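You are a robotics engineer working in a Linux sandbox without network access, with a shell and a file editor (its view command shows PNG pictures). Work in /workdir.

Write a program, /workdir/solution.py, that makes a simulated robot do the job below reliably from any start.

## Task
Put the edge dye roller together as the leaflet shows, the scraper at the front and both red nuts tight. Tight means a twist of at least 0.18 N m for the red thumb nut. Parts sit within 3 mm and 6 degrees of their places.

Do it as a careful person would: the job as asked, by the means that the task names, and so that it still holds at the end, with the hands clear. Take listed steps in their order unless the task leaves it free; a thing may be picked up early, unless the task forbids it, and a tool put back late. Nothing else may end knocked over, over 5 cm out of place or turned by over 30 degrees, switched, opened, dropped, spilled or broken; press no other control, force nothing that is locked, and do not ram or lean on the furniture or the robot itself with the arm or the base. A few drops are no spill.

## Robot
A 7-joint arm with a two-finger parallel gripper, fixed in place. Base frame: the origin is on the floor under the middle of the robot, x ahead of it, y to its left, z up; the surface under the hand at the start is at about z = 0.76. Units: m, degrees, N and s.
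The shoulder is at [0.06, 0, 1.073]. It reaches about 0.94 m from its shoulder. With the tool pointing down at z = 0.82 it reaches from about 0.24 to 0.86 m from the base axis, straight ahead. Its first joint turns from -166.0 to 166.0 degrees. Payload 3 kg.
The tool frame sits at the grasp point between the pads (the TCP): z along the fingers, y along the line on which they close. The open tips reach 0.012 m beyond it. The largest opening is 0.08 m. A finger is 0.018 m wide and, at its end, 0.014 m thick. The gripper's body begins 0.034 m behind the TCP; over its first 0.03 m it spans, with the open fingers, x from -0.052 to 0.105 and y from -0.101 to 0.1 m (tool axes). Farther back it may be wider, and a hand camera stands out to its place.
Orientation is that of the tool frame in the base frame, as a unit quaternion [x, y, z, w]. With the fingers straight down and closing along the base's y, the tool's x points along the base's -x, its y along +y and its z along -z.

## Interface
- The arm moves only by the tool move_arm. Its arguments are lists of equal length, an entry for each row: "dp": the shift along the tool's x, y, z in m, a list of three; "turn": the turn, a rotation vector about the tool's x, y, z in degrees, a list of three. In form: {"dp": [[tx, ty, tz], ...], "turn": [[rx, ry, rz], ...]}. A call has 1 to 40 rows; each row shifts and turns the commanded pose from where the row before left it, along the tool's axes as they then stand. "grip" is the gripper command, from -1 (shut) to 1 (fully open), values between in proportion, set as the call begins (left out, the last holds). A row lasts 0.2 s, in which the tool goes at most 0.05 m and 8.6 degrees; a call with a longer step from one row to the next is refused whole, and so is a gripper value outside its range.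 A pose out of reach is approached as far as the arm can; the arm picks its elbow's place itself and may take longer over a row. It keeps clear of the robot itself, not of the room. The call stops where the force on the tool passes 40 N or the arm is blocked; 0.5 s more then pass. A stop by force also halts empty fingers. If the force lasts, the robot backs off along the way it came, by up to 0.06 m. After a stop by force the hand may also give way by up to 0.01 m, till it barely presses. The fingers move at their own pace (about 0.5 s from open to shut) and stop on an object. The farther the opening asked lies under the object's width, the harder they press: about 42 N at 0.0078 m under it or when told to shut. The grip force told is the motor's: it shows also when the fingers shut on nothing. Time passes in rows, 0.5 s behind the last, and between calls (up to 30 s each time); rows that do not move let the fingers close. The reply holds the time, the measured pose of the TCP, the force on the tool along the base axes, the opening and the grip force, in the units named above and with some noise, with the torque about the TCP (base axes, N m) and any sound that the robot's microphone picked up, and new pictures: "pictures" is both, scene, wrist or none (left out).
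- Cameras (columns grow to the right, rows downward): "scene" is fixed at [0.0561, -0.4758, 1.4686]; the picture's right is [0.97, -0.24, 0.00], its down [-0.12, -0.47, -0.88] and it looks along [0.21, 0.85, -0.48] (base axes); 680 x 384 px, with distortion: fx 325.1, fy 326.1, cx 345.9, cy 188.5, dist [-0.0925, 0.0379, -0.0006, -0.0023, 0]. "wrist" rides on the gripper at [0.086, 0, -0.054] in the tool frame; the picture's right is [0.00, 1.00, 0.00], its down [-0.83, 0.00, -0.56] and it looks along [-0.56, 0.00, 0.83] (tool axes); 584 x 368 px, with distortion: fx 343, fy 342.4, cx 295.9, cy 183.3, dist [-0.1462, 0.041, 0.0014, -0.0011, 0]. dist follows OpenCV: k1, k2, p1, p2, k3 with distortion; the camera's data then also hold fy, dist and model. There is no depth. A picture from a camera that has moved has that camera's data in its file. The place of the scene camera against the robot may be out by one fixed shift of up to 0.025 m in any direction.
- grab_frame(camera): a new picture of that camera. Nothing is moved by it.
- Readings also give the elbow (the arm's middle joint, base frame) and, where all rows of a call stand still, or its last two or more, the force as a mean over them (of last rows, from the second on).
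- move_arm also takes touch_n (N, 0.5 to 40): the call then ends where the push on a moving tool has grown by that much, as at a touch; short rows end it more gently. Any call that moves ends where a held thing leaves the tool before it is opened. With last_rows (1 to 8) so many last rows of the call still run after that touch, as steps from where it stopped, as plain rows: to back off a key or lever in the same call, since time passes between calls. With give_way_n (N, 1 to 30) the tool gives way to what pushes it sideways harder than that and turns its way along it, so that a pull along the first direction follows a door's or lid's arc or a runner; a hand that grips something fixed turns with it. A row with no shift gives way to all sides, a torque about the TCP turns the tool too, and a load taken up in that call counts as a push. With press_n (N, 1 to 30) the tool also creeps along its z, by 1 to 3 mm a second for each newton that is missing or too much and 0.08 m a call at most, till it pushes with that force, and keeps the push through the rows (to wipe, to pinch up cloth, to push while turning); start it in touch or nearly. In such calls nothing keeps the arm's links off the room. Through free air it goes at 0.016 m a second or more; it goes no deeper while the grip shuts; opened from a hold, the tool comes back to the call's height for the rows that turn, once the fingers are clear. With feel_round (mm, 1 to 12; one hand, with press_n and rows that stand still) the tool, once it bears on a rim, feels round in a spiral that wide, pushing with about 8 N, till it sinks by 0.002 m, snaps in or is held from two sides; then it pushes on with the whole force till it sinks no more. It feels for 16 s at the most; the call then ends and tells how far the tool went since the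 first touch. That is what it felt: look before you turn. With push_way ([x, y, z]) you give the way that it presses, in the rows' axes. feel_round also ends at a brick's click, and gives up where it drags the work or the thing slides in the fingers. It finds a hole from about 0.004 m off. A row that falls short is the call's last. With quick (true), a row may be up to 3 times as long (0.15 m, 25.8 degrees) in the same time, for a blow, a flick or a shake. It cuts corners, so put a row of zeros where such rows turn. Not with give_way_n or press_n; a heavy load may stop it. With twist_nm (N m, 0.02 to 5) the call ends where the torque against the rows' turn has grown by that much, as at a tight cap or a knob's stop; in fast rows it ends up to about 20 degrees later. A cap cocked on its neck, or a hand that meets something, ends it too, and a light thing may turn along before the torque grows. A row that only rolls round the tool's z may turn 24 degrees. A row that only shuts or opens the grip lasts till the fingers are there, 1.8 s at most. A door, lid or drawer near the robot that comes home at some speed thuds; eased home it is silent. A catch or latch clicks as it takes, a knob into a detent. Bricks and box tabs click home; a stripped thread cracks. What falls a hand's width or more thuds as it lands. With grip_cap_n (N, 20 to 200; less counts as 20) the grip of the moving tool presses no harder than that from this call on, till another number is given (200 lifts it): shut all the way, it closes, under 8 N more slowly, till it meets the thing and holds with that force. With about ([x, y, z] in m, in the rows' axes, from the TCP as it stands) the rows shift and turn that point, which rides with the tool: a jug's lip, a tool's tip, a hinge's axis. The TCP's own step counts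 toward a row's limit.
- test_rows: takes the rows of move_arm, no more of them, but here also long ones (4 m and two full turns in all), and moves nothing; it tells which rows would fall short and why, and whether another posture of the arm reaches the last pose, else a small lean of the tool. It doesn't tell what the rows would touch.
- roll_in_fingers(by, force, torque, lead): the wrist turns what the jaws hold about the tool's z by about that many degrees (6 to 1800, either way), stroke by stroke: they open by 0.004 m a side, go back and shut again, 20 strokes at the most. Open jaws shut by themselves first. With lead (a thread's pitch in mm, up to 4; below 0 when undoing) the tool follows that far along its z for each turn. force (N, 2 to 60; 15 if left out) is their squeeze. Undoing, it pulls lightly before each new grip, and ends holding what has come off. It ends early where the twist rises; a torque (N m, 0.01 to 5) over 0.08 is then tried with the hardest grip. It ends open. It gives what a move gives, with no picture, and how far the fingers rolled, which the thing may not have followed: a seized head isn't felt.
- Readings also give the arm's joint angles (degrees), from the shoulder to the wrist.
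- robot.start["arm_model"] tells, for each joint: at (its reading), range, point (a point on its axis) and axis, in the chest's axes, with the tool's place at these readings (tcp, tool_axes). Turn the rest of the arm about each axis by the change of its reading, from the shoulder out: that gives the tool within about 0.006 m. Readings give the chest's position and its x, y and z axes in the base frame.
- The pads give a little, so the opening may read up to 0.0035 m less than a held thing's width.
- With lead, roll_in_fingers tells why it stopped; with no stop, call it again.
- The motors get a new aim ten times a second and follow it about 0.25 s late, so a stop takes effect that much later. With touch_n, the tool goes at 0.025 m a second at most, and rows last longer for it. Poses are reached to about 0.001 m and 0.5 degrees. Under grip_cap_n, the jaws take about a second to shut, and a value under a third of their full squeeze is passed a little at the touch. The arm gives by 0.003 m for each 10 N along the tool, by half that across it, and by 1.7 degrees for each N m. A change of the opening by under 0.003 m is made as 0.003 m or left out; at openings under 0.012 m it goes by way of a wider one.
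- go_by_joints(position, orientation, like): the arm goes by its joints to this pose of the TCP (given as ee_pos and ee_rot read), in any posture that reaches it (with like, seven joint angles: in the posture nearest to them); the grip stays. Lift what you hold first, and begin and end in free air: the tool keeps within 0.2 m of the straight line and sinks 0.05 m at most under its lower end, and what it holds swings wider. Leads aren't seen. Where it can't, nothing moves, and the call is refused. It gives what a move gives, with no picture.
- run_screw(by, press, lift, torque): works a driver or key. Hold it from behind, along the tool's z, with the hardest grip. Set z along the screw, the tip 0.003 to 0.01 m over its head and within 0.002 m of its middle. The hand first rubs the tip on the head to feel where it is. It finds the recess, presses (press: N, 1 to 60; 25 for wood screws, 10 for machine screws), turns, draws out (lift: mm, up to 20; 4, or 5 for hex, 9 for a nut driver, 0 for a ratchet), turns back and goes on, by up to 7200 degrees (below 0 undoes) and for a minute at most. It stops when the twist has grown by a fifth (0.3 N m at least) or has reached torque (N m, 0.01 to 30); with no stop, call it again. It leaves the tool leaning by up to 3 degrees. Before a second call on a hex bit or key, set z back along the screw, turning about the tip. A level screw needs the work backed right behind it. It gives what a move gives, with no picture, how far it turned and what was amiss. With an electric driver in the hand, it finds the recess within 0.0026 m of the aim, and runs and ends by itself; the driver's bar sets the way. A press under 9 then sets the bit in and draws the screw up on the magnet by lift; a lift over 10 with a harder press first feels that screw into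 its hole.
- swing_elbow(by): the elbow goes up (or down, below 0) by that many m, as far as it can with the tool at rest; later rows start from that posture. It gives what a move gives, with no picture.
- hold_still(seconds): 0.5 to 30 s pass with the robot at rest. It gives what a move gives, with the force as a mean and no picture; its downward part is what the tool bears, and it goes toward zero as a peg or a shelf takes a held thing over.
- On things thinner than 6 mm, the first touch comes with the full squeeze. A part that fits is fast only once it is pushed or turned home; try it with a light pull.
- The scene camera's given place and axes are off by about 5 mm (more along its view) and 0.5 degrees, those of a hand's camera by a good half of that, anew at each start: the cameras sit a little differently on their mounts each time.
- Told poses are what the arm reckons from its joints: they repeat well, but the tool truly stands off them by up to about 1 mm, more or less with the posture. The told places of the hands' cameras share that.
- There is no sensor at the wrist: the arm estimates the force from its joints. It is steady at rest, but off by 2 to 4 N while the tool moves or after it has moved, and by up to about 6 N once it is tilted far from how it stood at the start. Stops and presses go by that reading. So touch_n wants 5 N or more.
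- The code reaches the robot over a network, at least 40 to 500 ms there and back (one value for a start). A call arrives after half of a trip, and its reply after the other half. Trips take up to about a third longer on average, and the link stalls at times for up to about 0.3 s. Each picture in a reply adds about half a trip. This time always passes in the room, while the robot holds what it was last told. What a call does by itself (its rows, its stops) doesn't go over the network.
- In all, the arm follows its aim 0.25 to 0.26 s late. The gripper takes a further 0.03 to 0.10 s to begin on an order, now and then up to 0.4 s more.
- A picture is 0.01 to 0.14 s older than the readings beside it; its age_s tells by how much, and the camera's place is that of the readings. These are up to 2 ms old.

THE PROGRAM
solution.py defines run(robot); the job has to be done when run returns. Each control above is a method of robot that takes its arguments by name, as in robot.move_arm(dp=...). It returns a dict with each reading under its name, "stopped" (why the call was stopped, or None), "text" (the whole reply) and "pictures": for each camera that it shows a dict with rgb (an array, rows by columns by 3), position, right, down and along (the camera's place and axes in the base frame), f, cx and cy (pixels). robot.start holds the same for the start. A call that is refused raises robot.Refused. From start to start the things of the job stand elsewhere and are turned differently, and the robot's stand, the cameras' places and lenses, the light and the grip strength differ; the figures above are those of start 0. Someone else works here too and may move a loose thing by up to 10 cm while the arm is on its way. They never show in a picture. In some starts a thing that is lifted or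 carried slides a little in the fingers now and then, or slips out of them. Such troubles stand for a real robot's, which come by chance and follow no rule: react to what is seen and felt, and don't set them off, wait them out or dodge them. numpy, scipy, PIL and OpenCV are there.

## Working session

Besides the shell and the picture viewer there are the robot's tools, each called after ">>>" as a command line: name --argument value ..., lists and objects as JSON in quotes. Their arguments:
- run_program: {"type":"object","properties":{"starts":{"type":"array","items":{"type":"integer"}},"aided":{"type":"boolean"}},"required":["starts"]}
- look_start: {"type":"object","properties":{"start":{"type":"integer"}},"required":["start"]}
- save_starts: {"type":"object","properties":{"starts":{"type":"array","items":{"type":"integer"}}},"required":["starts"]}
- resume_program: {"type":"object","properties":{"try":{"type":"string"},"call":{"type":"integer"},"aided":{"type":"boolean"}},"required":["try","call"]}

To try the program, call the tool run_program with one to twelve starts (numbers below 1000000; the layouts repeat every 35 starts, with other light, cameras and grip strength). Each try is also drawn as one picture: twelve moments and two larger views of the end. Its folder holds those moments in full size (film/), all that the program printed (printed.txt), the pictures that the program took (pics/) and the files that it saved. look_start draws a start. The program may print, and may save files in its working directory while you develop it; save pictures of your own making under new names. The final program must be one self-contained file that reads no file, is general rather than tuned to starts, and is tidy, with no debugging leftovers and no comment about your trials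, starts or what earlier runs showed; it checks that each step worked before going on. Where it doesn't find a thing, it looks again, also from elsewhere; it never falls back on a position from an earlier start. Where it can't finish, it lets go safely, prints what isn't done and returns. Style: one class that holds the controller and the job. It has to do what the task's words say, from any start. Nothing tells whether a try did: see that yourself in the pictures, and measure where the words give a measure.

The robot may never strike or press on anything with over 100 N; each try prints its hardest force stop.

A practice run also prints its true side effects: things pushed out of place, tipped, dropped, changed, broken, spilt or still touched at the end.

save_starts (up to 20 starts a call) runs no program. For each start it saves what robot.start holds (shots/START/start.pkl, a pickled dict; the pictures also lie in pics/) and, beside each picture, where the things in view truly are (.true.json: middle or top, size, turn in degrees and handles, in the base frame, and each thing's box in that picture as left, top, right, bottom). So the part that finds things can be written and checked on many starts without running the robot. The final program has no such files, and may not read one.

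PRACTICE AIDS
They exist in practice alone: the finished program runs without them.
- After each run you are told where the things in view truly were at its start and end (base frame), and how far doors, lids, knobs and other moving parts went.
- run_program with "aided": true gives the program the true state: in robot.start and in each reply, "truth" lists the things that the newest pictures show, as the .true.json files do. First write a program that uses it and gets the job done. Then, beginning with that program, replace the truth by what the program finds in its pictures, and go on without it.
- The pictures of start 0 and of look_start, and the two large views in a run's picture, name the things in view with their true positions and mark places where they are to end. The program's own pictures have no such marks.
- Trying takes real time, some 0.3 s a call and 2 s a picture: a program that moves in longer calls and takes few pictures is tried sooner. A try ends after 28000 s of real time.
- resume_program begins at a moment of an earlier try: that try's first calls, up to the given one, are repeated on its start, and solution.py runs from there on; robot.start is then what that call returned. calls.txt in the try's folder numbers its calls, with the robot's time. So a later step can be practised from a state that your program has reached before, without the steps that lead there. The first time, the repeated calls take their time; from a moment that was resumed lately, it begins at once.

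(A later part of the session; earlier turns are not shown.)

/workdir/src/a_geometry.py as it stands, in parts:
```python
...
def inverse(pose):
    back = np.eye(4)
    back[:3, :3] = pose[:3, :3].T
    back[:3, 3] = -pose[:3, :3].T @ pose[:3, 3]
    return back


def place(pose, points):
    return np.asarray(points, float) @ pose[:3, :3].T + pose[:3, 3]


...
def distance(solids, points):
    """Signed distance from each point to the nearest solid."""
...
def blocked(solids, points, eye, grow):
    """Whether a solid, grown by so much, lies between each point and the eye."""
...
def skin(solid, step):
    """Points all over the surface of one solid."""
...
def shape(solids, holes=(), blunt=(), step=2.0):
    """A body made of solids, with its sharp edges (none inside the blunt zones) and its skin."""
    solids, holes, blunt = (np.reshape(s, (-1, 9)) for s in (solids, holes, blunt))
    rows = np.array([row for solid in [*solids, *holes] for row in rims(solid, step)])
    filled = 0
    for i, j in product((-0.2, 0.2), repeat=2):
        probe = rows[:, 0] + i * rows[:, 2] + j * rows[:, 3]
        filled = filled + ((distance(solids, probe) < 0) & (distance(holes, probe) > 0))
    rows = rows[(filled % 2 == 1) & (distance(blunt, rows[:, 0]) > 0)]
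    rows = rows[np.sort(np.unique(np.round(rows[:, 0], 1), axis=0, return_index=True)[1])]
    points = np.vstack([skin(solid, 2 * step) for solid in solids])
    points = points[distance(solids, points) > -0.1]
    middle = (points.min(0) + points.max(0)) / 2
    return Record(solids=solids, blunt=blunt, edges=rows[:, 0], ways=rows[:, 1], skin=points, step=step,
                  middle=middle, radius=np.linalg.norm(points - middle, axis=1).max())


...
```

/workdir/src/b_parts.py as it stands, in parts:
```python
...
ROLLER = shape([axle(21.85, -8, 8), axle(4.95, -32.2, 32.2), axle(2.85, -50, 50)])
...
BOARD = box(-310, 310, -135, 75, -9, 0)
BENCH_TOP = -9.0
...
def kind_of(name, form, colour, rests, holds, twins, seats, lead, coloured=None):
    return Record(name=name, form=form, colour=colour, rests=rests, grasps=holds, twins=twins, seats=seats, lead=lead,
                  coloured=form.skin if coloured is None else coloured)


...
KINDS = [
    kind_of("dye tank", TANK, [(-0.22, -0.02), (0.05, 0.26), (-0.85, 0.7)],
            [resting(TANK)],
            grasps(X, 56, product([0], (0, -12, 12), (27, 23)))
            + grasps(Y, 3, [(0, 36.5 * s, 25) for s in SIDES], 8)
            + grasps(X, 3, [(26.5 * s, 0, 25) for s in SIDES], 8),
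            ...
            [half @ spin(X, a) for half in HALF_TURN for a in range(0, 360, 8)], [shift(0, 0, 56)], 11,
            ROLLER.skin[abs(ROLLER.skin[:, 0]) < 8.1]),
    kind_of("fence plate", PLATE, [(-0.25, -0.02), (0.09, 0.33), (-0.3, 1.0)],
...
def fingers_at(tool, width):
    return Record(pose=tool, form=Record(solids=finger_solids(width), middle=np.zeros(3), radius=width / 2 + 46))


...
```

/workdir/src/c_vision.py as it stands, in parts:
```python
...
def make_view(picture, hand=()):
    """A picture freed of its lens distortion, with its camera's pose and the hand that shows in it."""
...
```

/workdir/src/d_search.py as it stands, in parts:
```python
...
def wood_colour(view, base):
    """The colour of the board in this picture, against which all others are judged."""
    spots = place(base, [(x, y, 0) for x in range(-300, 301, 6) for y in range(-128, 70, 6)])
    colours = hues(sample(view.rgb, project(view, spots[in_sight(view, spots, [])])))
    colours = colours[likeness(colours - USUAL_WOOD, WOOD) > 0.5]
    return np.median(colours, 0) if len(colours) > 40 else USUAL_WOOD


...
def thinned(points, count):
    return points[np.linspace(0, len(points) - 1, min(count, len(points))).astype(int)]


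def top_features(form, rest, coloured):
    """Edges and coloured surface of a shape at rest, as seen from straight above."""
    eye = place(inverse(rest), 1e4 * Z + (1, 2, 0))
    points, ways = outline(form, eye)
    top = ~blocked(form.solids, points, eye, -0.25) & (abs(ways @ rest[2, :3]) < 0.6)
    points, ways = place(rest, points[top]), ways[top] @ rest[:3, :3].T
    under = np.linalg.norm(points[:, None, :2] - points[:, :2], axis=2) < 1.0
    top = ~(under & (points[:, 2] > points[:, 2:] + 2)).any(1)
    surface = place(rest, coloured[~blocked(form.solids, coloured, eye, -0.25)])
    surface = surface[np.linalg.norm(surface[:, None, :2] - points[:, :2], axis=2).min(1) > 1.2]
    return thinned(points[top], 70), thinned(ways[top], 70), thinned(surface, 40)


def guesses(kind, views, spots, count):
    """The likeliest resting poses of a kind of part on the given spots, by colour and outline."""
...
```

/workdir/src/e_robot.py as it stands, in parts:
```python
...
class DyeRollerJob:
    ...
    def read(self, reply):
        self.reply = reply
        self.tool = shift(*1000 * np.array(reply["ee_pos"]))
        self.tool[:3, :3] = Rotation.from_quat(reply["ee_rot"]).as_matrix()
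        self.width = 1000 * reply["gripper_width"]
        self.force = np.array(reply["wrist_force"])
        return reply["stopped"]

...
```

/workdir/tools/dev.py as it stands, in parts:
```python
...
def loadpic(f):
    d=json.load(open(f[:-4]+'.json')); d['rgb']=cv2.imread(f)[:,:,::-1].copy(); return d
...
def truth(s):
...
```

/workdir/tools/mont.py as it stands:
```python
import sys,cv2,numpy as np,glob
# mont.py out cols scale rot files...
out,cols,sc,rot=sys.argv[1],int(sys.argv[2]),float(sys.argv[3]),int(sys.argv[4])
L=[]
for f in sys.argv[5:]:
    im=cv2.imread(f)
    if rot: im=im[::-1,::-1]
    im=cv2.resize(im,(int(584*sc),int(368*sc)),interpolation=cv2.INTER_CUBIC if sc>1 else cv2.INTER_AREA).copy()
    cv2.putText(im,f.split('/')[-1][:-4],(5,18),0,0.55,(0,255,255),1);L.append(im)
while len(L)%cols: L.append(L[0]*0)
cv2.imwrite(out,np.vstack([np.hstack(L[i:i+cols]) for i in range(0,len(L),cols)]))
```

>>> run_program --starts '[23,24,26,27,28,29,30,31,32,33,34]' --aided true

```text
start 23: the program ran to its end; ended at 32 s after 18 calls; force stops 0; side effects: none; picture: runs/011_start23/film.png
truly, at the start (base frame, m): dye tank middle [0.508, 0.41, 0.784], turned -134.0 degrees; orange scraper middle [0.394, 0.451, 0.788], turned -45.0 degrees; bearing block middle [0.466, 0.564, 0.791], turned -157.0 degrees; bearing block middle [0.625, 0.221, 0.791], turned -159.0 degrees; brass roller middle [0.701, 0.15, 0.794], turned -45.0 degrees; fence plate middle [0.776, 0.243, 0.777], turned -89.0 degrees; red thumb nut middle [0.772, 0.08, 0.781], turned -45.0 degrees; red thumb nut middle [0.838, 0.118, 0.781], turned -125.0 degrees
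truly, at the end (base frame, m): dye tank middle [0.508, 0.41, 0.784], turned -134.0 degrees; orange scraper middle [0.394, 0.451, 0.788], turned -45.0 degrees; bearing block middle [0.466, 0.564, 0.791], turned -157.0 degrees; bearing block middle [0.625, 0.221, 0.791], turned -159.0 degrees; brass roller middle [0.701, 0.15, 0.794], turned -45.0 degrees; fence plate middle [0.776, 0.243, 0.777], turned -89.0 degrees; red thumb nut middle [0.772, 0.08, 0.781], turned -45.0 degrees; red thumb nut middle [0.838, 0.118, 0.781], turned -125.0 degrees; dye roller base middle [0.641, 0.33, 0.81], turned -45.0 degrees; dye roller board middle [0.62, 0.309, 0.778], turned -45.0 degrees; dye roller leaflet middle [1.015, -0.085, 0.893], turned -51.0 degrees; cobbler's hammer middle [0.953, 0.372, 0.774], turned -84.0 degrees
base [639.64 331.6  769.92] [ -0.01   0.01 -45.39] mount [ 1.71  0.51 -2.02 -0.38 -0.31  0.08] 0.6548774128309607

start 24: the program ran to its end; ended at 34 s after 18 calls; force stops 0; side effects: none; picture: runs/011_start24/film.png
truly, at the start (base frame, m): dye tank middle [0.531, 0.474, 0.784], turned 116.0 degrees; orange scraper middle [0.394, 0.521, 0.788], turned -45.0 degrees; bearing block middle [0.593, 0.299, 0.791], turned 178.0 degrees; bearing block middle [0.491, 0.541, 0.791], turned -51.0 degrees; brass roller middle [0.701, 0.221, 0.794], turned -45.0 degrees; fence plate middle [0.775, 0.286, 0.777], turned -36.0 degrees; red thumb nut middle [0.772, 0.15, 0.781], turned -45.0 degrees; red thumb nut middle [0.846, 0.217, 0.781], turned -45.0 degrees
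truly, at the end (base frame, m): dye tank middle [0.531, 0.474, 0.784], turned 116.0 degrees; orange scraper middle [0.394, 0.521, 0.788], turned -45.0 degrees; bearing block middle [0.593, 0.299, 0.791], turned 178.0 degrees; bearing block middle [0.491, 0.541, 0.791], turned -51.0 degrees; brass roller middle [0.701, 0.221, 0.794], turned -45.0 degrees; fence plate middle [0.775, 0.286, 0.777], turned -36.0 degrees; red thumb nut middle [0.772, 0.15, 0.781], turned -45.0 degrees; red thumb nut middle [0.846, 0.217, 0.781], turned -45.0 degrees; dye roller base middle [0.641, 0.401, 0.81], turned -45.0 degrees; dye roller board middle [0.62, 0.38, 0.778], turned -45.0 degrees; dye roller leaflet middle [1.009, -0.005, 0.893], turned -43.0 degrees; cobbler's hammer middle [0.953, 0.443, 0.774], turned -84.0 degrees
base [640.32 401.   770.49] [ -0.01  -0.   -44.79] mount [ 0.82  0.3  -5.67 -0.5   0.07  0.09] 0.6365013074836232

start 26: the program ran to its end; ended at 34 s after 18 calls; force stops 0; side effects: none; picture: runs/011_start26/film.png
truly, at the start (base frame, m): dye tank middle [0.472, 0.467, 0.784], turned -142.0 degrees; orange scraper middle [0.394, 0.521, 0.788], turned -45.0 degrees; bearing block middle [0.535, 0.538, 0.791], turned 137.0 degrees; bearing block middle [0.407, 0.573, 0.791], turned -96.0 degrees; brass roller middle [0.701, 0.221, 0.794], turned -45.0 degrees; fence plate middle [0.559, 0.315, 0.777], turned -46.0 degrees; red thumb nut middle [0.772, 0.15, 0.781], turned -45.0 degrees; red thumb nut middle [0.843, 0.197, 0.781], turned -104.0 degrees; dye roller board middle [0.62, 0.38, 0.778], turned -45.0 degrees; dye roller base middle [0.641, 0.401, 0.81], turned -45.0 degrees
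truly, at the end (base frame, m): dye tank middle [0.472, 0.467, 0.784], turned -142.0 degrees; orange scraper middle [0.394, 0.521, 0.788], turned -45.0 degrees; bearing block middle [0.535, 0.538, 0.791], turned 137.0 degrees; bearing block middle [0.407, 0.573, 0.791], turned -96.0 degrees; brass roller middle [0.701, 0.221, 0.794], turned -45.0 degrees; fence plate middle [0.559, 0.315, 0.777], turned -46.0 degrees; red thumb nut middle [0.772, 0.15, 0.781], turned -45.0 degrees; red thumb nut middle [0.843, 0.197, 0.781], turned -104.0 degrees; dye roller base middle [0.641, 0.401, 0.81], turned -45.0 degrees; dye roller board middle [0.62, 0.38, 0.778], turned -45.0 degrees; dye roller leaflet middle [1.016, -0.016, 0.893], turned -47.0 degrees; cobbler's hammer middle [0.953, 0.443, 0.774], turned -84.0 degrees
base [641.75 400.48 769.88] [ -0.     0.01 -44.93] mount [-0.92 -2.37  1.13 -0.11 -0.09  0.18] 0.6720793046403226

start 27: the program ran to its end; ended at 34 s after 18 calls; force stops 0; side effects: none; picture: runs/011_start27/film.png
truly, at the start (base frame, m): dye tank middle [0.53, 0.495, 0.784], turned 89.0 degrees; orange scraper middle [0.359, 0.486, 0.788], turned -45.0 degrees; bearing block middle [0.298, 0.495, 0.791], turned -148.0 degrees; bearing block middle [0.569, 0.265, 0.791], turned -160.0 degrees; brass roller middle [0.666, 0.185, 0.794], turned -45.0 degrees; fence plate middle [0.762, 0.283, 0.777], turned -20.0 degrees; red thumb nut middle [0.737, 0.115, 0.781], turned -45.0 degrees; red thumb nut middle [0.811, 0.182, 0.781], turned -45.0 degrees
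truly, at the end (base frame, m): dye tank middle [0.53, 0.495, 0.784], turned 89.0 degrees; orange scraper middle [0.359, 0.486, 0.788], turned -45.0 degrees; bearing block middle [0.298, 0.495, 0.791], turned -148.0 degrees; bearing block middle [0.569, 0.265, 0.791], turned -160.0 degrees; brass roller middle [0.666, 0.185, 0.794], turned -45.0 degrees; fence plate middle [0.762, 0.283, 0.777], turned -20.0 degrees; red thumb nut middle [0.737, 0.115, 0.781], turned -45.0 degrees; red thumb nut middle [0.811, 0.182, 0.781], turned -45.0 degrees; dye roller base middle [0.606, 0.366, 0.81], turned -45.0 degrees; dye roller board middle [0.585, 0.344, 0.778], turned -45.0 degrees; dye roller leaflet middle [1.003, -0.036, 0.893], turned -40.0 degrees; cobbler's hammer middle [0.918, 0.407, 0.774], turned -84.0 degrees
base [607.02 365.69 770.18] [  0.01   0.   -45.17] mount [ 1.3   1.54 -2.28  0.35  0.04  0.37] 0.6398985227039761

start 28: the program ran to its end; ended at 32 s after 18 calls; force stops 0; side effects: none; picture: runs/011_start28/film.png
truly, at the start (base frame, m): dye tank middle [0.555, 0.421, 0.784], turned 148.0 degrees; orange scraper middle [0.394, 0.451, 0.788], turned -45.0 degrees; bearing block middle [0.43, 0.528, 0.791], turned -144.0 degrees; bearing block middle [0.487, 0.384, 0.791], turned 50.0 degrees; brass roller middle [0.701, 0.15, 0.794], turned -45.0 degrees; fence plate middle [0.776, 0.224, 0.777], turned -45.0 degrees; red thumb nut middle [0.772, 0.08, 0.781], turned -45.0 degrees; red thumb nut middle [0.846, 0.147, 0.781], turned -45.0 degrees
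truly, at the end (base frame, m): dye tank middle [0.555, 0.421, 0.784], turned 148.0 degrees; orange scraper middle [0.394, 0.451, 0.788], turned -45.0 degrees; bearing block middle [0.43, 0.528, 0.791], turned -144.0 degrees; bearing block middle [0.487, 0.384, 0.791], turned 50.0 degrees; brass roller middle [0.701, 0.15, 0.794], turned -45.0 degrees; fence plate middle [0.776, 0.224, 0.777], turned -45.0 degrees; red thumb nut middle [0.772, 0.08, 0.781], turned -45.0 degrees; red thumb nut middle [0.846, 0.147, 0.781], turned -45.0 degrees; dye roller base middle [0.641, 0.33, 0.81], turned -45.0 degrees; dye roller board middle [0.62, 0.309, 0.778], turned -45.0 degrees; dye roller leaflet middle [1.076, -0.026, 0.893], turned -39.0 degrees; cobbler's hammer middle [0.953, 0.372, 0.774], turned -84.0 degrees
base [641.82 330.73 770.71] [ -0.    -0.   -44.92] mount [ 1.14  0.84 -1.1  -0.05  0.11 -0.24] 0.6475188095052318

start 29: the program ran to its end; ended at 40 s after 18 calls; force stops 0; side effects: none; picture: runs/011_start29/film.png
truly, at the start (base frame, m): dye tank middle [0.408, 0.511, 0.784], turned 48.0 degrees; orange scraper middle [0.323, 0.592, 0.788], turned -45.0 degrees; bearing block middle [0.459, 0.429, 0.791], turned 87.0 degrees; bearing block middle [0.347, 0.639, 0.791], turned -118.0 degrees; brass roller middle [0.631, 0.291, 0.794], turned -45.0 degrees; fence plate middle [0.726, 0.332, 0.777], turned 48.0 degrees; red thumb nut middle [0.701, 0.221, 0.781], turned -45.0 degrees; red thumb nut middle [0.776, 0.288, 0.781], turned -45.0 degrees; dye roller board middle [0.549, 0.45, 0.778], turned -45.0 degrees; dye roller base middle [0.571, 0.472, 0.81], turned -45.0 degrees
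truly, at the end (base frame, m): dye tank middle [0.408, 0.511, 0.784], turned 48.0 degrees; orange scraper middle [0.323, 0.592, 0.788], turned -45.0 degrees; bearing block middle [0.459, 0.429, 0.791], turned 87.0 degrees; bearing block middle [0.347, 0.639, 0.791], turned -118.0 degrees; brass roller middle [0.631, 0.291, 0.794], turned -45.0 degrees; fence plate middle [0.726, 0.332, 0.777], turned 48.0 degrees; red thumb nut middle [0.701, 0.221, 0.781], turned -45.0 degrees; red thumb nut middle [0.776, 0.288, 0.781], turned -45.0 degrees; dye roller base middle [0.571, 0.472, 0.81], turned -45.0 degrees; dye roller board middle [0.549, 0.45, 0.778], turned -45.0 degrees; dye roller leaflet middle [0.989, 0.085, 0.893], turned -37.0 degrees; cobbler's hammer middle [0.882, 0.513, 0.774], turned -84.0 degrees
base [569.5  471.29 770.84] [ -0.    -0.   -45.18] mount [-0.51  1.41  6.08 -0.35 -0.24  0.02] 0.675319722742833

start 30: the program ran to its end; ended at 31 s after 18 calls; force stops 0; side effects: none; picture: runs/011_start30/film.png
truly, at the start (base frame, m): dye tank middle [0.596, 0.556, 0.784], turned -25.0 degrees; orange scraper middle [0.465, 0.521, 0.788], turned -45.0 degrees; bearing block middle [0.547, 0.385, 0.791], turned 85.0 degrees; bearing block middle [0.515, 0.459, 0.791], turned -111.0 degrees; brass roller middle [0.772, 0.221, 0.794], turned -45.0 degrees; fence plate middle [0.837, 0.307, 0.777], turned -57.0 degrees; red thumb nut middle [0.843, 0.15, 0.781], turned -45.0 degrees; red thumb nut middle [0.917, 0.217, 0.781], turned -45.0 degrees; dye roller board middle [0.691, 0.38, 0.778], turned -45.0 degrees
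truly, at the end (base frame, m): dye tank middle [0.596, 0.556, 0.784], turned -25.0 degrees; orange scraper middle [0.465, 0.521, 0.788], turned -45.0 degrees; bearing block middle [0.547, 0.385, 0.791], turned 85.0 degrees; bearing block middle [0.515, 0.459, 0.791], turned -111.0 degrees; brass roller middle [0.772, 0.221, 0.794], turned -45.0 degrees; fence plate middle [0.837, 0.307, 0.777], turned -57.0 degrees; red thumb nut middle [0.843, 0.15, 0.781], turned -45.0 degrees; red thumb nut middle [0.917, 0.217, 0.781], turned -45.0 degrees; dye roller base middle [0.712, 0.401, 0.81], turned -45.0 degrees; dye roller board middle [0.691, 0.38, 0.778], turned -45.0 degrees; dye roller leaflet middle [1.151, 0.035, 0.893], turned -48.0 degrees
base [712.95 401.45 771.06] [ -0.01  -0.   -45.08] mount [-0.25  0.79 -1.81 -0.09  0.37 -0.26] 0.667223834727578

start 31: the program ran to its end; ended at 31 s after 18 calls; force stops 0; side effects: none; picture: runs/011_start31/film.png
truly, at the start (base frame, m): dye tank middle [0.534, 0.352, 0.784], turned 126.0 degrees; orange scraper middle [0.429, 0.415, 0.788], turned -45.0 degrees; bearing block middle [0.52, 0.554, 0.791], turned -142.0 degrees; bearing block middle [0.638, 0.152, 0.791], turned 61.0 degrees; brass roller middle [0.737, 0.115, 0.794], turned -45.0 degrees; fence plate middle [0.853, 0.213, 0.777], turned -43.0 degrees; red thumb nut middle [0.807, 0.044, 0.781], turned -45.0 degrees; red thumb nut middle [0.882, 0.111, 0.781], turned -45.0 degrees; dye roller board middle [0.655, 0.274, 0.778], turned -45.0 degrees; dye roller base middle [0.677, 0.295, 0.81], turned -45.0 degrees
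truly, at the end (base frame, m): dye tank middle [0.534, 0.352, 0.784], turned 126.0 degrees; orange scraper middle [0.429, 0.415, 0.788], turned -45.0 degrees; bearing block middle [0.52, 0.554, 0.791], turned -142.0 degrees; bearing block middle [0.638, 0.152, 0.791], turned 61.0 degrees; brass roller middle [0.737, 0.115, 0.794], turned -45.0 degrees; fence plate middle [0.853, 0.213, 0.777], turned -43.0 degrees; red thumb nut middle [0.807, 0.044, 0.781], turned -45.0 degrees; red thumb nut middle [0.882, 0.111, 0.781], turned -45.0 degrees; dye roller base middle [0.677, 0.295, 0.81], turned -45.0 degrees; dye roller board middle [0.655, 0.274, 0.778], turned -45.0 degrees; dye roller leaflet middle [1.069, -0.107, 0.893], turned -49.0 degrees; cobbler's hammer middle [0.988, 0.337, 0.774], turned -84.0 degrees
base [675.72 295.75 770.01] [ -0.01  -0.   -44.91] mount [ 0.17 -0.62 -2.19 -0.13  0.58  0.12] 0.6601818909036695

start 32: the program ran to its end; ended at 38 s after 18 calls; force stops 0; side effects: none; picture: runs/011_start32/film.png
truly, at the start (base frame, m): dye tank middle [0.402, 0.316, 0.784], turned 46.0 degrees; orange scraper middle [0.288, 0.486, 0.788], turned -45.0 degrees; bearing block middle [0.315, 0.546, 0.791], turned 119.0 degrees; bearing block middle [0.348, 0.598, 0.791], turned -136.0 degrees; brass roller middle [0.519, 0.238, 0.791], turned -53.0 degrees; fence plate middle [0.694, 0.225, 0.777], turned -135.0 degrees; red thumb nut middle [0.666, 0.115, 0.781], turned -45.0 degrees; red thumb nut middle [0.735, 0.153, 0.781], turned 165.0 degrees
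truly, at the end (base frame, m): dye tank middle [0.402, 0.316, 0.784], turned 46.0 degrees; orange scraper middle [0.288, 0.486, 0.788], turned -45.0 degrees; bearing block middle [0.315, 0.546, 0.791], turned 119.0 degrees; bearing block middle [0.348, 0.598, 0.791], turned -136.0 degrees; brass roller middle [0.519, 0.238, 0.791], turned -53.0 degrees; fence plate middle [0.694, 0.225, 0.777], turned -135.0 degrees; red thumb nut middle [0.666, 0.115, 0.781], turned -45.0 degrees; red thumb nut middle [0.735, 0.153, 0.781], turned 165.0 degrees; dye roller base middle [0.535, 0.366, 0.81], turned -45.0 degrees; dye roller board middle [0.514, 0.345, 0.778], turned -45.0 degrees; dye roller leaflet middle [0.95, -0.015, 0.893], turned -40.0 degrees; cobbler's hammer middle [0.847, 0.408, 0.774], turned -84.0 degrees
base [534.02 365.86 770.75] [ -0.    -0.   -44.89] mount [-0.71  1.73  0.01  0.15  0.28  0.12] 0.6264242598897484

start 33: the program ran to its end; ended at 33 s after 18 calls; force stops 0; side effects: none; picture: runs/011_start33/film.png
truly, at the start (base frame, m): dye tank middle [0.479, 0.31, 0.784], turned -148.0 degrees; orange scraper middle [0.394, 0.451, 0.788], turned -45.0 degrees; bearing block middle [0.534, 0.394, 0.791], turned -155.0 degrees; bearing block middle [0.421, 0.405, 0.791], turned -37.0 degrees; brass roller middle [0.701, 0.15, 0.794], turned -45.0 degrees; fence plate middle [0.794, 0.199, 0.777], turned 27.0 degrees; red thumb nut middle [0.758, 0.092, 0.781], turned -60.0 degrees; red thumb nut middle [0.846, 0.147, 0.781], turned -45.0 degrees; dye roller base middle [0.641, 0.33, 0.81], turned -45.0 degrees; dye roller board middle [0.62, 0.309, 0.778], turned -45.0 degrees
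truly, at the end (base frame, m): dye tank middle [0.479, 0.31, 0.784], turned -148.0 degrees; orange scraper middle [0.394, 0.451, 0.788], turned -45.0 degrees; bearing block middle [0.534, 0.394, 0.791], turned -155.0 degrees; bearing block middle [0.421, 0.405, 0.791], turned -37.0 degrees; brass roller middle [0.701, 0.15, 0.794], turned -45.0 degrees; fence plate middle [0.794, 0.199, 0.777], turned 27.0 degrees; red thumb nut middle [0.758, 0.092, 0.781], turned -60.0 degrees; red thumb nut middle [0.846, 0.147, 0.781], turned -45.0 degrees; dye roller base middle [0.641, 0.33, 0.81], turned -45.0 degrees; dye roller board middle [0.62, 0.309, 0.778], turned -45.0 degrees; cobbler's hammer middle [0.953, 0.372, 0.774], turned -84.0 degrees; dye roller leaflet middle [1.095, -0.029, 0.893], turned -42.0 degrees
base [640.68 330.23 769.6 ] [ -0.    -0.   -44.93] mount [-2.11  3.08 -2.38 -0.1   0.05 -0.44] 0.6304834013421391

start 34: the program ran to its end; ended at 39 s after 18 calls; force stops 0; side effects: none; picture: runs/011_start34/film.png
truly, at the start (base frame, m): dye tank middle [0.489, 0.553, 0.784], turned 137.0 degrees; orange scraper middle [0.394, 0.592, 0.788], turned -45.0 degrees; bearing block middle [0.502, 0.668, 0.791], turned 74.0 degrees; bearing block middle [0.529, 0.432, 0.791], turned 120.0 degrees; brass roller middle [0.689, 0.297, 0.791], turned 39.0 degrees; fence plate middle [0.776, 0.366, 0.777], turned -45.0 degrees; red thumb nut middle [0.772, 0.221, 0.781], turned -45.0 degrees; red thumb nut middle [0.824, 0.251, 0.781], turned -143.0 degrees; dye roller board middle [0.62, 0.451, 0.778], turned -45.0 degrees; dye roller base middle [0.641, 0.472, 0.81], turned -45.0 degrees
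truly, at the end (base frame, m): dye tank middle [0.489, 0.553, 0.784], turned 137.0 degrees; orange scraper middle [0.394, 0.592, 0.788], turned -45.0 degrees; bearing block middle [0.502, 0.668, 0.791], turned 74.0 degrees; bearing block middle [0.529, 0.432, 0.791], turned 120.0 degrees; brass roller middle [0.689, 0.297, 0.791], turned 39.0 degrees; fence plate middle [0.776, 0.366, 0.777], turned -45.0 degrees; red thumb nut middle [0.772, 0.221, 0.781], turned -45.0 degrees; red thumb nut middle [0.824, 0.251, 0.781], turned -143.0 degrees; dye roller base middle [0.641, 0.472, 0.81], turned -45.0 degrees; dye roller board middle [0.62, 0.451, 0.778], turned -45.0 degrees; dye roller leaflet middle [1.053, 0.073, 0.893], turned -39.0 degrees; cobbler's hammer middle [0.953, 0.514, 0.774], turned -84.0 degrees
base [642.42 471.86 770.93] [ -0.    -0.   -45.22] mount [-2.81  2.02  2.59 -0.25 -0.04  0.34] 0.6251727964269145
```

```bash
cd /workdir
cat > tools/det.py <<'EOF'
from dev import *
import time
def load(s):
    d=[x for x in glob.glob(f'/workdir/runs/0*_start{s}') if x.split('/')[-1][:3] in ('009','010','011')][0]
    cal=pickle.load(open(d+'/cal.pkl','rb'))
    fs=sorted(glob.glob(d+'/pics/*_wrist.png'))
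    V=[]
    for f in fs[-4:]:
        v=make_view(loadpic(f)); v.name=f; v.pose=v.told@cal['mount']; v.hand=[fingers_at(v.told@inverse(cal['cam']),80)]
        v.wood=wood_colour(v,cal['base']); V.append(v)
    return cal['base'],V
NAMES={'dye tank':'tank','scraper':'scraper','bearing block':'block','roller':'roller','fence plate':'plate','thumb nut':'nut'}
def spots_of(base):
    g=np.array(list(product(np.arange(-400,350,3.),np.arange(-190,130,3.),[0.])))
    on=distance(BOARD[None],g)<1
    g[~on,2]=BENCH_TOP
    return place(base,g)
if __name__=='__main__':
    for s in map(int,sys.argv[1:]):
        base,V=load(s); tb,T=truth(s)
        spots=spots_of(base)
        for kind in KINDS:
            t=time.time()
            G=guesses(kind,V,spots,8)
            out=[]
            for b in T:
                if b.name!=NAMES[kind.name]: continue
                c=place(inverse(tb)@b.pose,kind.form.middle)
                d=[np.linalg.norm((place(inverse(base)@g,kind.form.middle)-c)[:2]) for g in G]
                k=[i for i,x in enumerate(d) if x<10]
                out.append((k, round(min(d+[999]),1), b.tilt))
            print(s,kind.name,len(G),out,round(time.time()-t,1))
EOF
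cd tools; python det.py 0 2 3 4
```

```text
0 dye tank 8 [([0, 1, 4, 6], np.float64(1.2), 0)] 7.5all:510: RuntimeWarning: Mean of empty slice.
numpy/_core/_methods.py:144: RuntimeWarning: invalid value encountered in scalar divide
  ret = ret.dtype.type(ret / rcount)
Traceback (most recent call last):
  File "/workdir/tools/det.py", line 24, in <module>
    G=guesses(kind,V,spots,8)
  File "all", line 512, in guesses
ValueError: zero-size array to reduction operation maximum which has no identity
```

```bash
cd /workdir; python - <<'EOF'
import re
p='src/a_geometry.py'; s=open(p).read()
s=s.replace('''    middle = (points.min(0) + points.max(0)) / 2
    return Record(solids=solids, blunt=blunt, edges=rows[:, 0], ways=rows[:, 1], skin=points, step=step,
                  middle=middle, radius=np.linalg.norm(points - middle, axis=1).max())
''','''    core = np.vstack([skin(np.r_[s[:3], np.maximum(s[3:6] - 2.5, 0.1), s[6:]], 2 * step) for s in solids])
    middle = (points.min(0) + points.max(0)) / 2
    return Record(solids=solids, blunt=blunt, edges=rows[:, 0], ways=rows[:, 1], skin=points, step=step,
                  core=core[distance(holes, core) > 1.5], middle=middle,
                  radius=np.linalg.norm(points - middle, axis=1).max())
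''').replace('''with its sharp edges (none inside the blunt zones) and its skin.''','''with its sharp edges (none inside the blunt zones), its skin and points under that.''')
open(p,'w').write(s)
p='src/b_parts.py'; s=open(p).read()
s=s.replace("coloured=form.skin if coloured is None else coloured","coloured=form.core if coloured is None else coloured").replace("ROLLER.skin[abs(ROLLER.skin[:, 0]) < 8.1]","ROLLER.core[np.hypot(*ROLLER.core[:, 1:].T) > 12]")
open(p,'w').write(s)
p='src/d_search.py'; s=open(p).read()
s=s.replace('''    surface = place(rest, coloured[~blocked(form.solids, coloured, eye, -0.25)])
    surface = surface[np.linalg.norm(surface[:, None, :2] - points[:, :2], axis=2).min(1) > 1.2]
    return thinned(points[top], 70), thinned(ways[top], 70), thinned(surface, 40)
''','''    return thinned(points[top], 70), thinned(ways[top], 70), thinned(place(rest, coloured), 40)
''').replace('''    return points[np.linspace(0, len(points) - 1, min(count, len(points))).astype(int)]
''','''    return points[np.random.default_rng(0).permutation(len(points))[:count]]
''').replace('"""Edges and coloured surface of a shape at rest, as seen from straight above."""','"""The edges of a shape at rest that show from straight above, and points that have its colour."""')
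open(p,'w').write(s)
EOF
cd tools; (python det.py 0 2 3 4 5 7 > /tmp/d1 & python det.py 10 16 17 21 22 25 > /tmp/d2; wait); cat /tmp/d1 /tmp/d2 | sed 's/np.float64//g'
```

```text
0 dye tank 8 [([0, 1, 3, 6], (1.2), 0)] 8.2
0 scraper 8 [([0, 2, 6, 7], (2.2), 0)] 0.3
0 bearing block 8 [([1], (0.6), 0), ([0], (1.1), 0)] 8.0
0 roller 8 [([0, 1, 2, 3, 4, 5, 6, 7], (0.7), 0)] 0.7
0 fence plate 8 [([0, 1, 2, 3, 4, 5], (0.3), 0)] 7.5
0 thumb nut 8 [([1, 4, 6], (1.7), 0), ([0, 7], (1.4), 0)] 0.2
2 dye tank 8 [([0, 1, 2, 3, 4, 5, 6], (3.8), 17)] 6.6
2 scraper 8 [([0, 2, 6], (1.4), 0)] 0.3
2 bearing block 8 [([0], (0.8), 0), ([1, 4, 5], (0.7), 0)] 6.8
2 roller 8 [([0, 1, 2, 3, 4, 5, 6], (0.8), 0)] 0.6
2 fence plate 8 [([0, 1, 2, 3, 4, 5, 7], (0.3), 0)] 7.2
2 thumb nut 7 [([1, 3, 6], (1.1), 0), ([0, 2, 4, 5], (0.8), 0)] 0.2
3 dye tank 8 [([0, 1, 3, 5], (2.1), 0)] 6.3
3 scraper 8 [([0, 6, 7], (1.4), 0)] 0.3
3 bearing block 8 [([0], (0.5), 0), ([2], (3.3), 90)] 6.7
3 roller 8 [([0, 1, 2, 3, 4, 5, 6, 7], (0.7), 0)] 0.7
3 fence plate 8 [([0, 1, 2, 4], (0.3), 0)] 8.7
3 thumb nut 7 [([0, 5], (1.5), 0), ([1, 6], (1.4), 0)] 0.3
4 dye tank 8 [([0, 1, 2, 5], (1.7), 0)] 9.7
4 scraper 8 [([0, 2, 6, 7], (1.4), 0)] 0.4
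4 bearing block 8 [([], (40.2), 17), ([0], (1.6), 0)] 13.3
4 roller 8 [([0, 1, 2, 3, 4, 5, 7], (2.3), 0)] 0.7
4 fence plate 8 [([0, 1, 2, 3, 4, 5, 7], (0.3), 0)] 7.1
4 thumb nut 6 [([0, 4], (1.5), 0), ([1, 2, 5], (1.4), 0)] 0.2
5 dye tank 8 [([0, 1, 2, 3, 4, 7], (1.0), 0)] 6.5
5 scraper 8 [([0, 2, 6, 7], (1.4), 0)] 0.3
5 bearing block 8 [([0], (1.4), 0), ([], (160.9), 0)] 9.3
5 roller 8 [([0, 1, 2, 3, 4, 5, 6, 7], (0.0), 0)] 0.6
5 fence plate 8 [([0, 1, 2], (1.4), 0)] 8.4
5 thumb nut 6 [([0, 4], (1.0), 0), ([1], (1.0), 0)] 0.2
7 dye tank 8 [([0, 1, 2, 4], (0.7), 0)] 6.5
7 scraper 8 [([0, 1, 7], (4.1), 0)] 0.3
7 bearing block 8 [([], (313.1), 14), ([], (271.0), 15)] 11.3
7 roller 8 [([0, 1, 2, 3, 4, 5], (2.3), 0)] 0.7
7 fence plate 8 [([0, 1, 6], (1.0), 0)] 7.7
7 thumb nut 6 [([0, 4], (1.5), 0), ([1, 5], (1.4), 0)] 0.3
10 dye tank 8 [([0, 1, 2, 3, 4], (1.1), 0)] 8.3
10 scraper 8 [([0, 2, 6, 7], (1.4), 0)] 0.3
10 bearing block 8 [([0], (1.5), 0), ([1], (1.4), 0)] 9.4
10 roller 8 [([0, 1, 2, 3, 4, 5, 6], (0.1), 0)] 0.6
10 fence plate 8 [([0, 1, 2, 3, 4], (0.9), 0)] 6.9
10 thumb nut 6 [([1, 4, 5], (0.6), 0), ([0], (1.4), 0)] 0.2
16 dye tank 8 [([0, 1, 3, 5], (2.2), 11)] 6.7
16 scraper 8 [([0, 2, 5, 7], (1.4), 0)] 0.3
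16 bearing block 8 [([1], (2.2), 0), ([0], (0.7), 0)] 8.4
16 roller 8 [([0, 1, 2, 3, 4, 5, 6, 7], (0.8), 0)] 0.6
16 fence plate 8 [([0, 1, 3, 4, 6], (0.3), 0)] 7.6
16 thumb nut 7 [([0, 4], (0.6), 0), ([1, 2, 5, 6], (0.8), 0)] 0.2
17 dye tank 8 [([0, 1, 3, 4, 6, 7], (2.6), 0)] 6.8
17 scraper 8 [([0, 2, 6], (4.1), 0)] 0.3
17 bearing block 8 [([0], (2.5), 0), ([1], (1.6), 0)] 11.0
17 roller 8 [([0, 1, 2, 3, 4, 6], (0.6), 0)] 0.6
17 fence plate 8 [([0, 1, 2, 3, 5], (1.8), 15)] 8.7
17 thumb nut 6 [([0, 2, 5], (2.0), 0), ([1, 4], (2.1), 0)] 0.3
21 dye tank 8 [([0, 1, 2, 3, 4, 7], (1.5), 0)] 7.9
21 scraper 8 [([0, 2, 5], (1.4), 0)] 0.3
21 bearing block 8 [([0], (1.8), 0), ([1], (1.7), 0)] 11.8
21 roller 8 [([0, 1, 2, 3, 5, 6], (3.1), 0)] 0.7
21 fence plate 8 [([0, 1, 2, 4, 6], (1.7), 0)] 9.3
21 thumb nut 6 [([1, 4, 5], (0.6), 0), ([0, 2], (1.7), 0)] 0.3
22 dye tank 8 [([0, 1, 2, 3, 4, 5], (1.8), 0)] 6.7
22 scraper 8 [([0, 2], (4.1), 0)] 0.3
22 bearing block 8 [([1], (0.6), 0), ([0], (0.9), 0)] 6.5
22 roller 8 [([0, 1, 2, 3, 4, 5, 7], (1.4), 23)] 0.6
22 fence plate 8 [([0, 1, 2, 4, 5], (0.7), 0)] 9.0
22 thumb nut 7 [([0, 3, 6], (0.6), 0), ([1, 2, 4, 5], (0.8), 0)] 0.2
25 dye tank 8 [([0, 1, 3, 5], (1.0), 0)] 8.2
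25 scraper 8 [([0, 2, 5, 6], (1.4), 0)] 0.3
25 bearing block 8 [([1], (0.9), 0), ([0], (1.2), 0)] 9.8
25 roller 8 [([0, 1, 2, 3, 4, 5, 6, 7], (0.8), 0)] 0.7
25 fence plate 8 [([0, 1, 5], (1.4), 0)] 8.1
25 thumb nut 6 [([1, 4], (0.6), 0), ([0, 5], (0.8), 0)] 0.2
```

```bash
cd /workdir; python tools/mont.py view/a.png 4 0.85 1 $(for s in 4 5 7; do ls runs/009_start$s/pics/*_wrist.png | tail -4; done)
```

```text
(no output)
```

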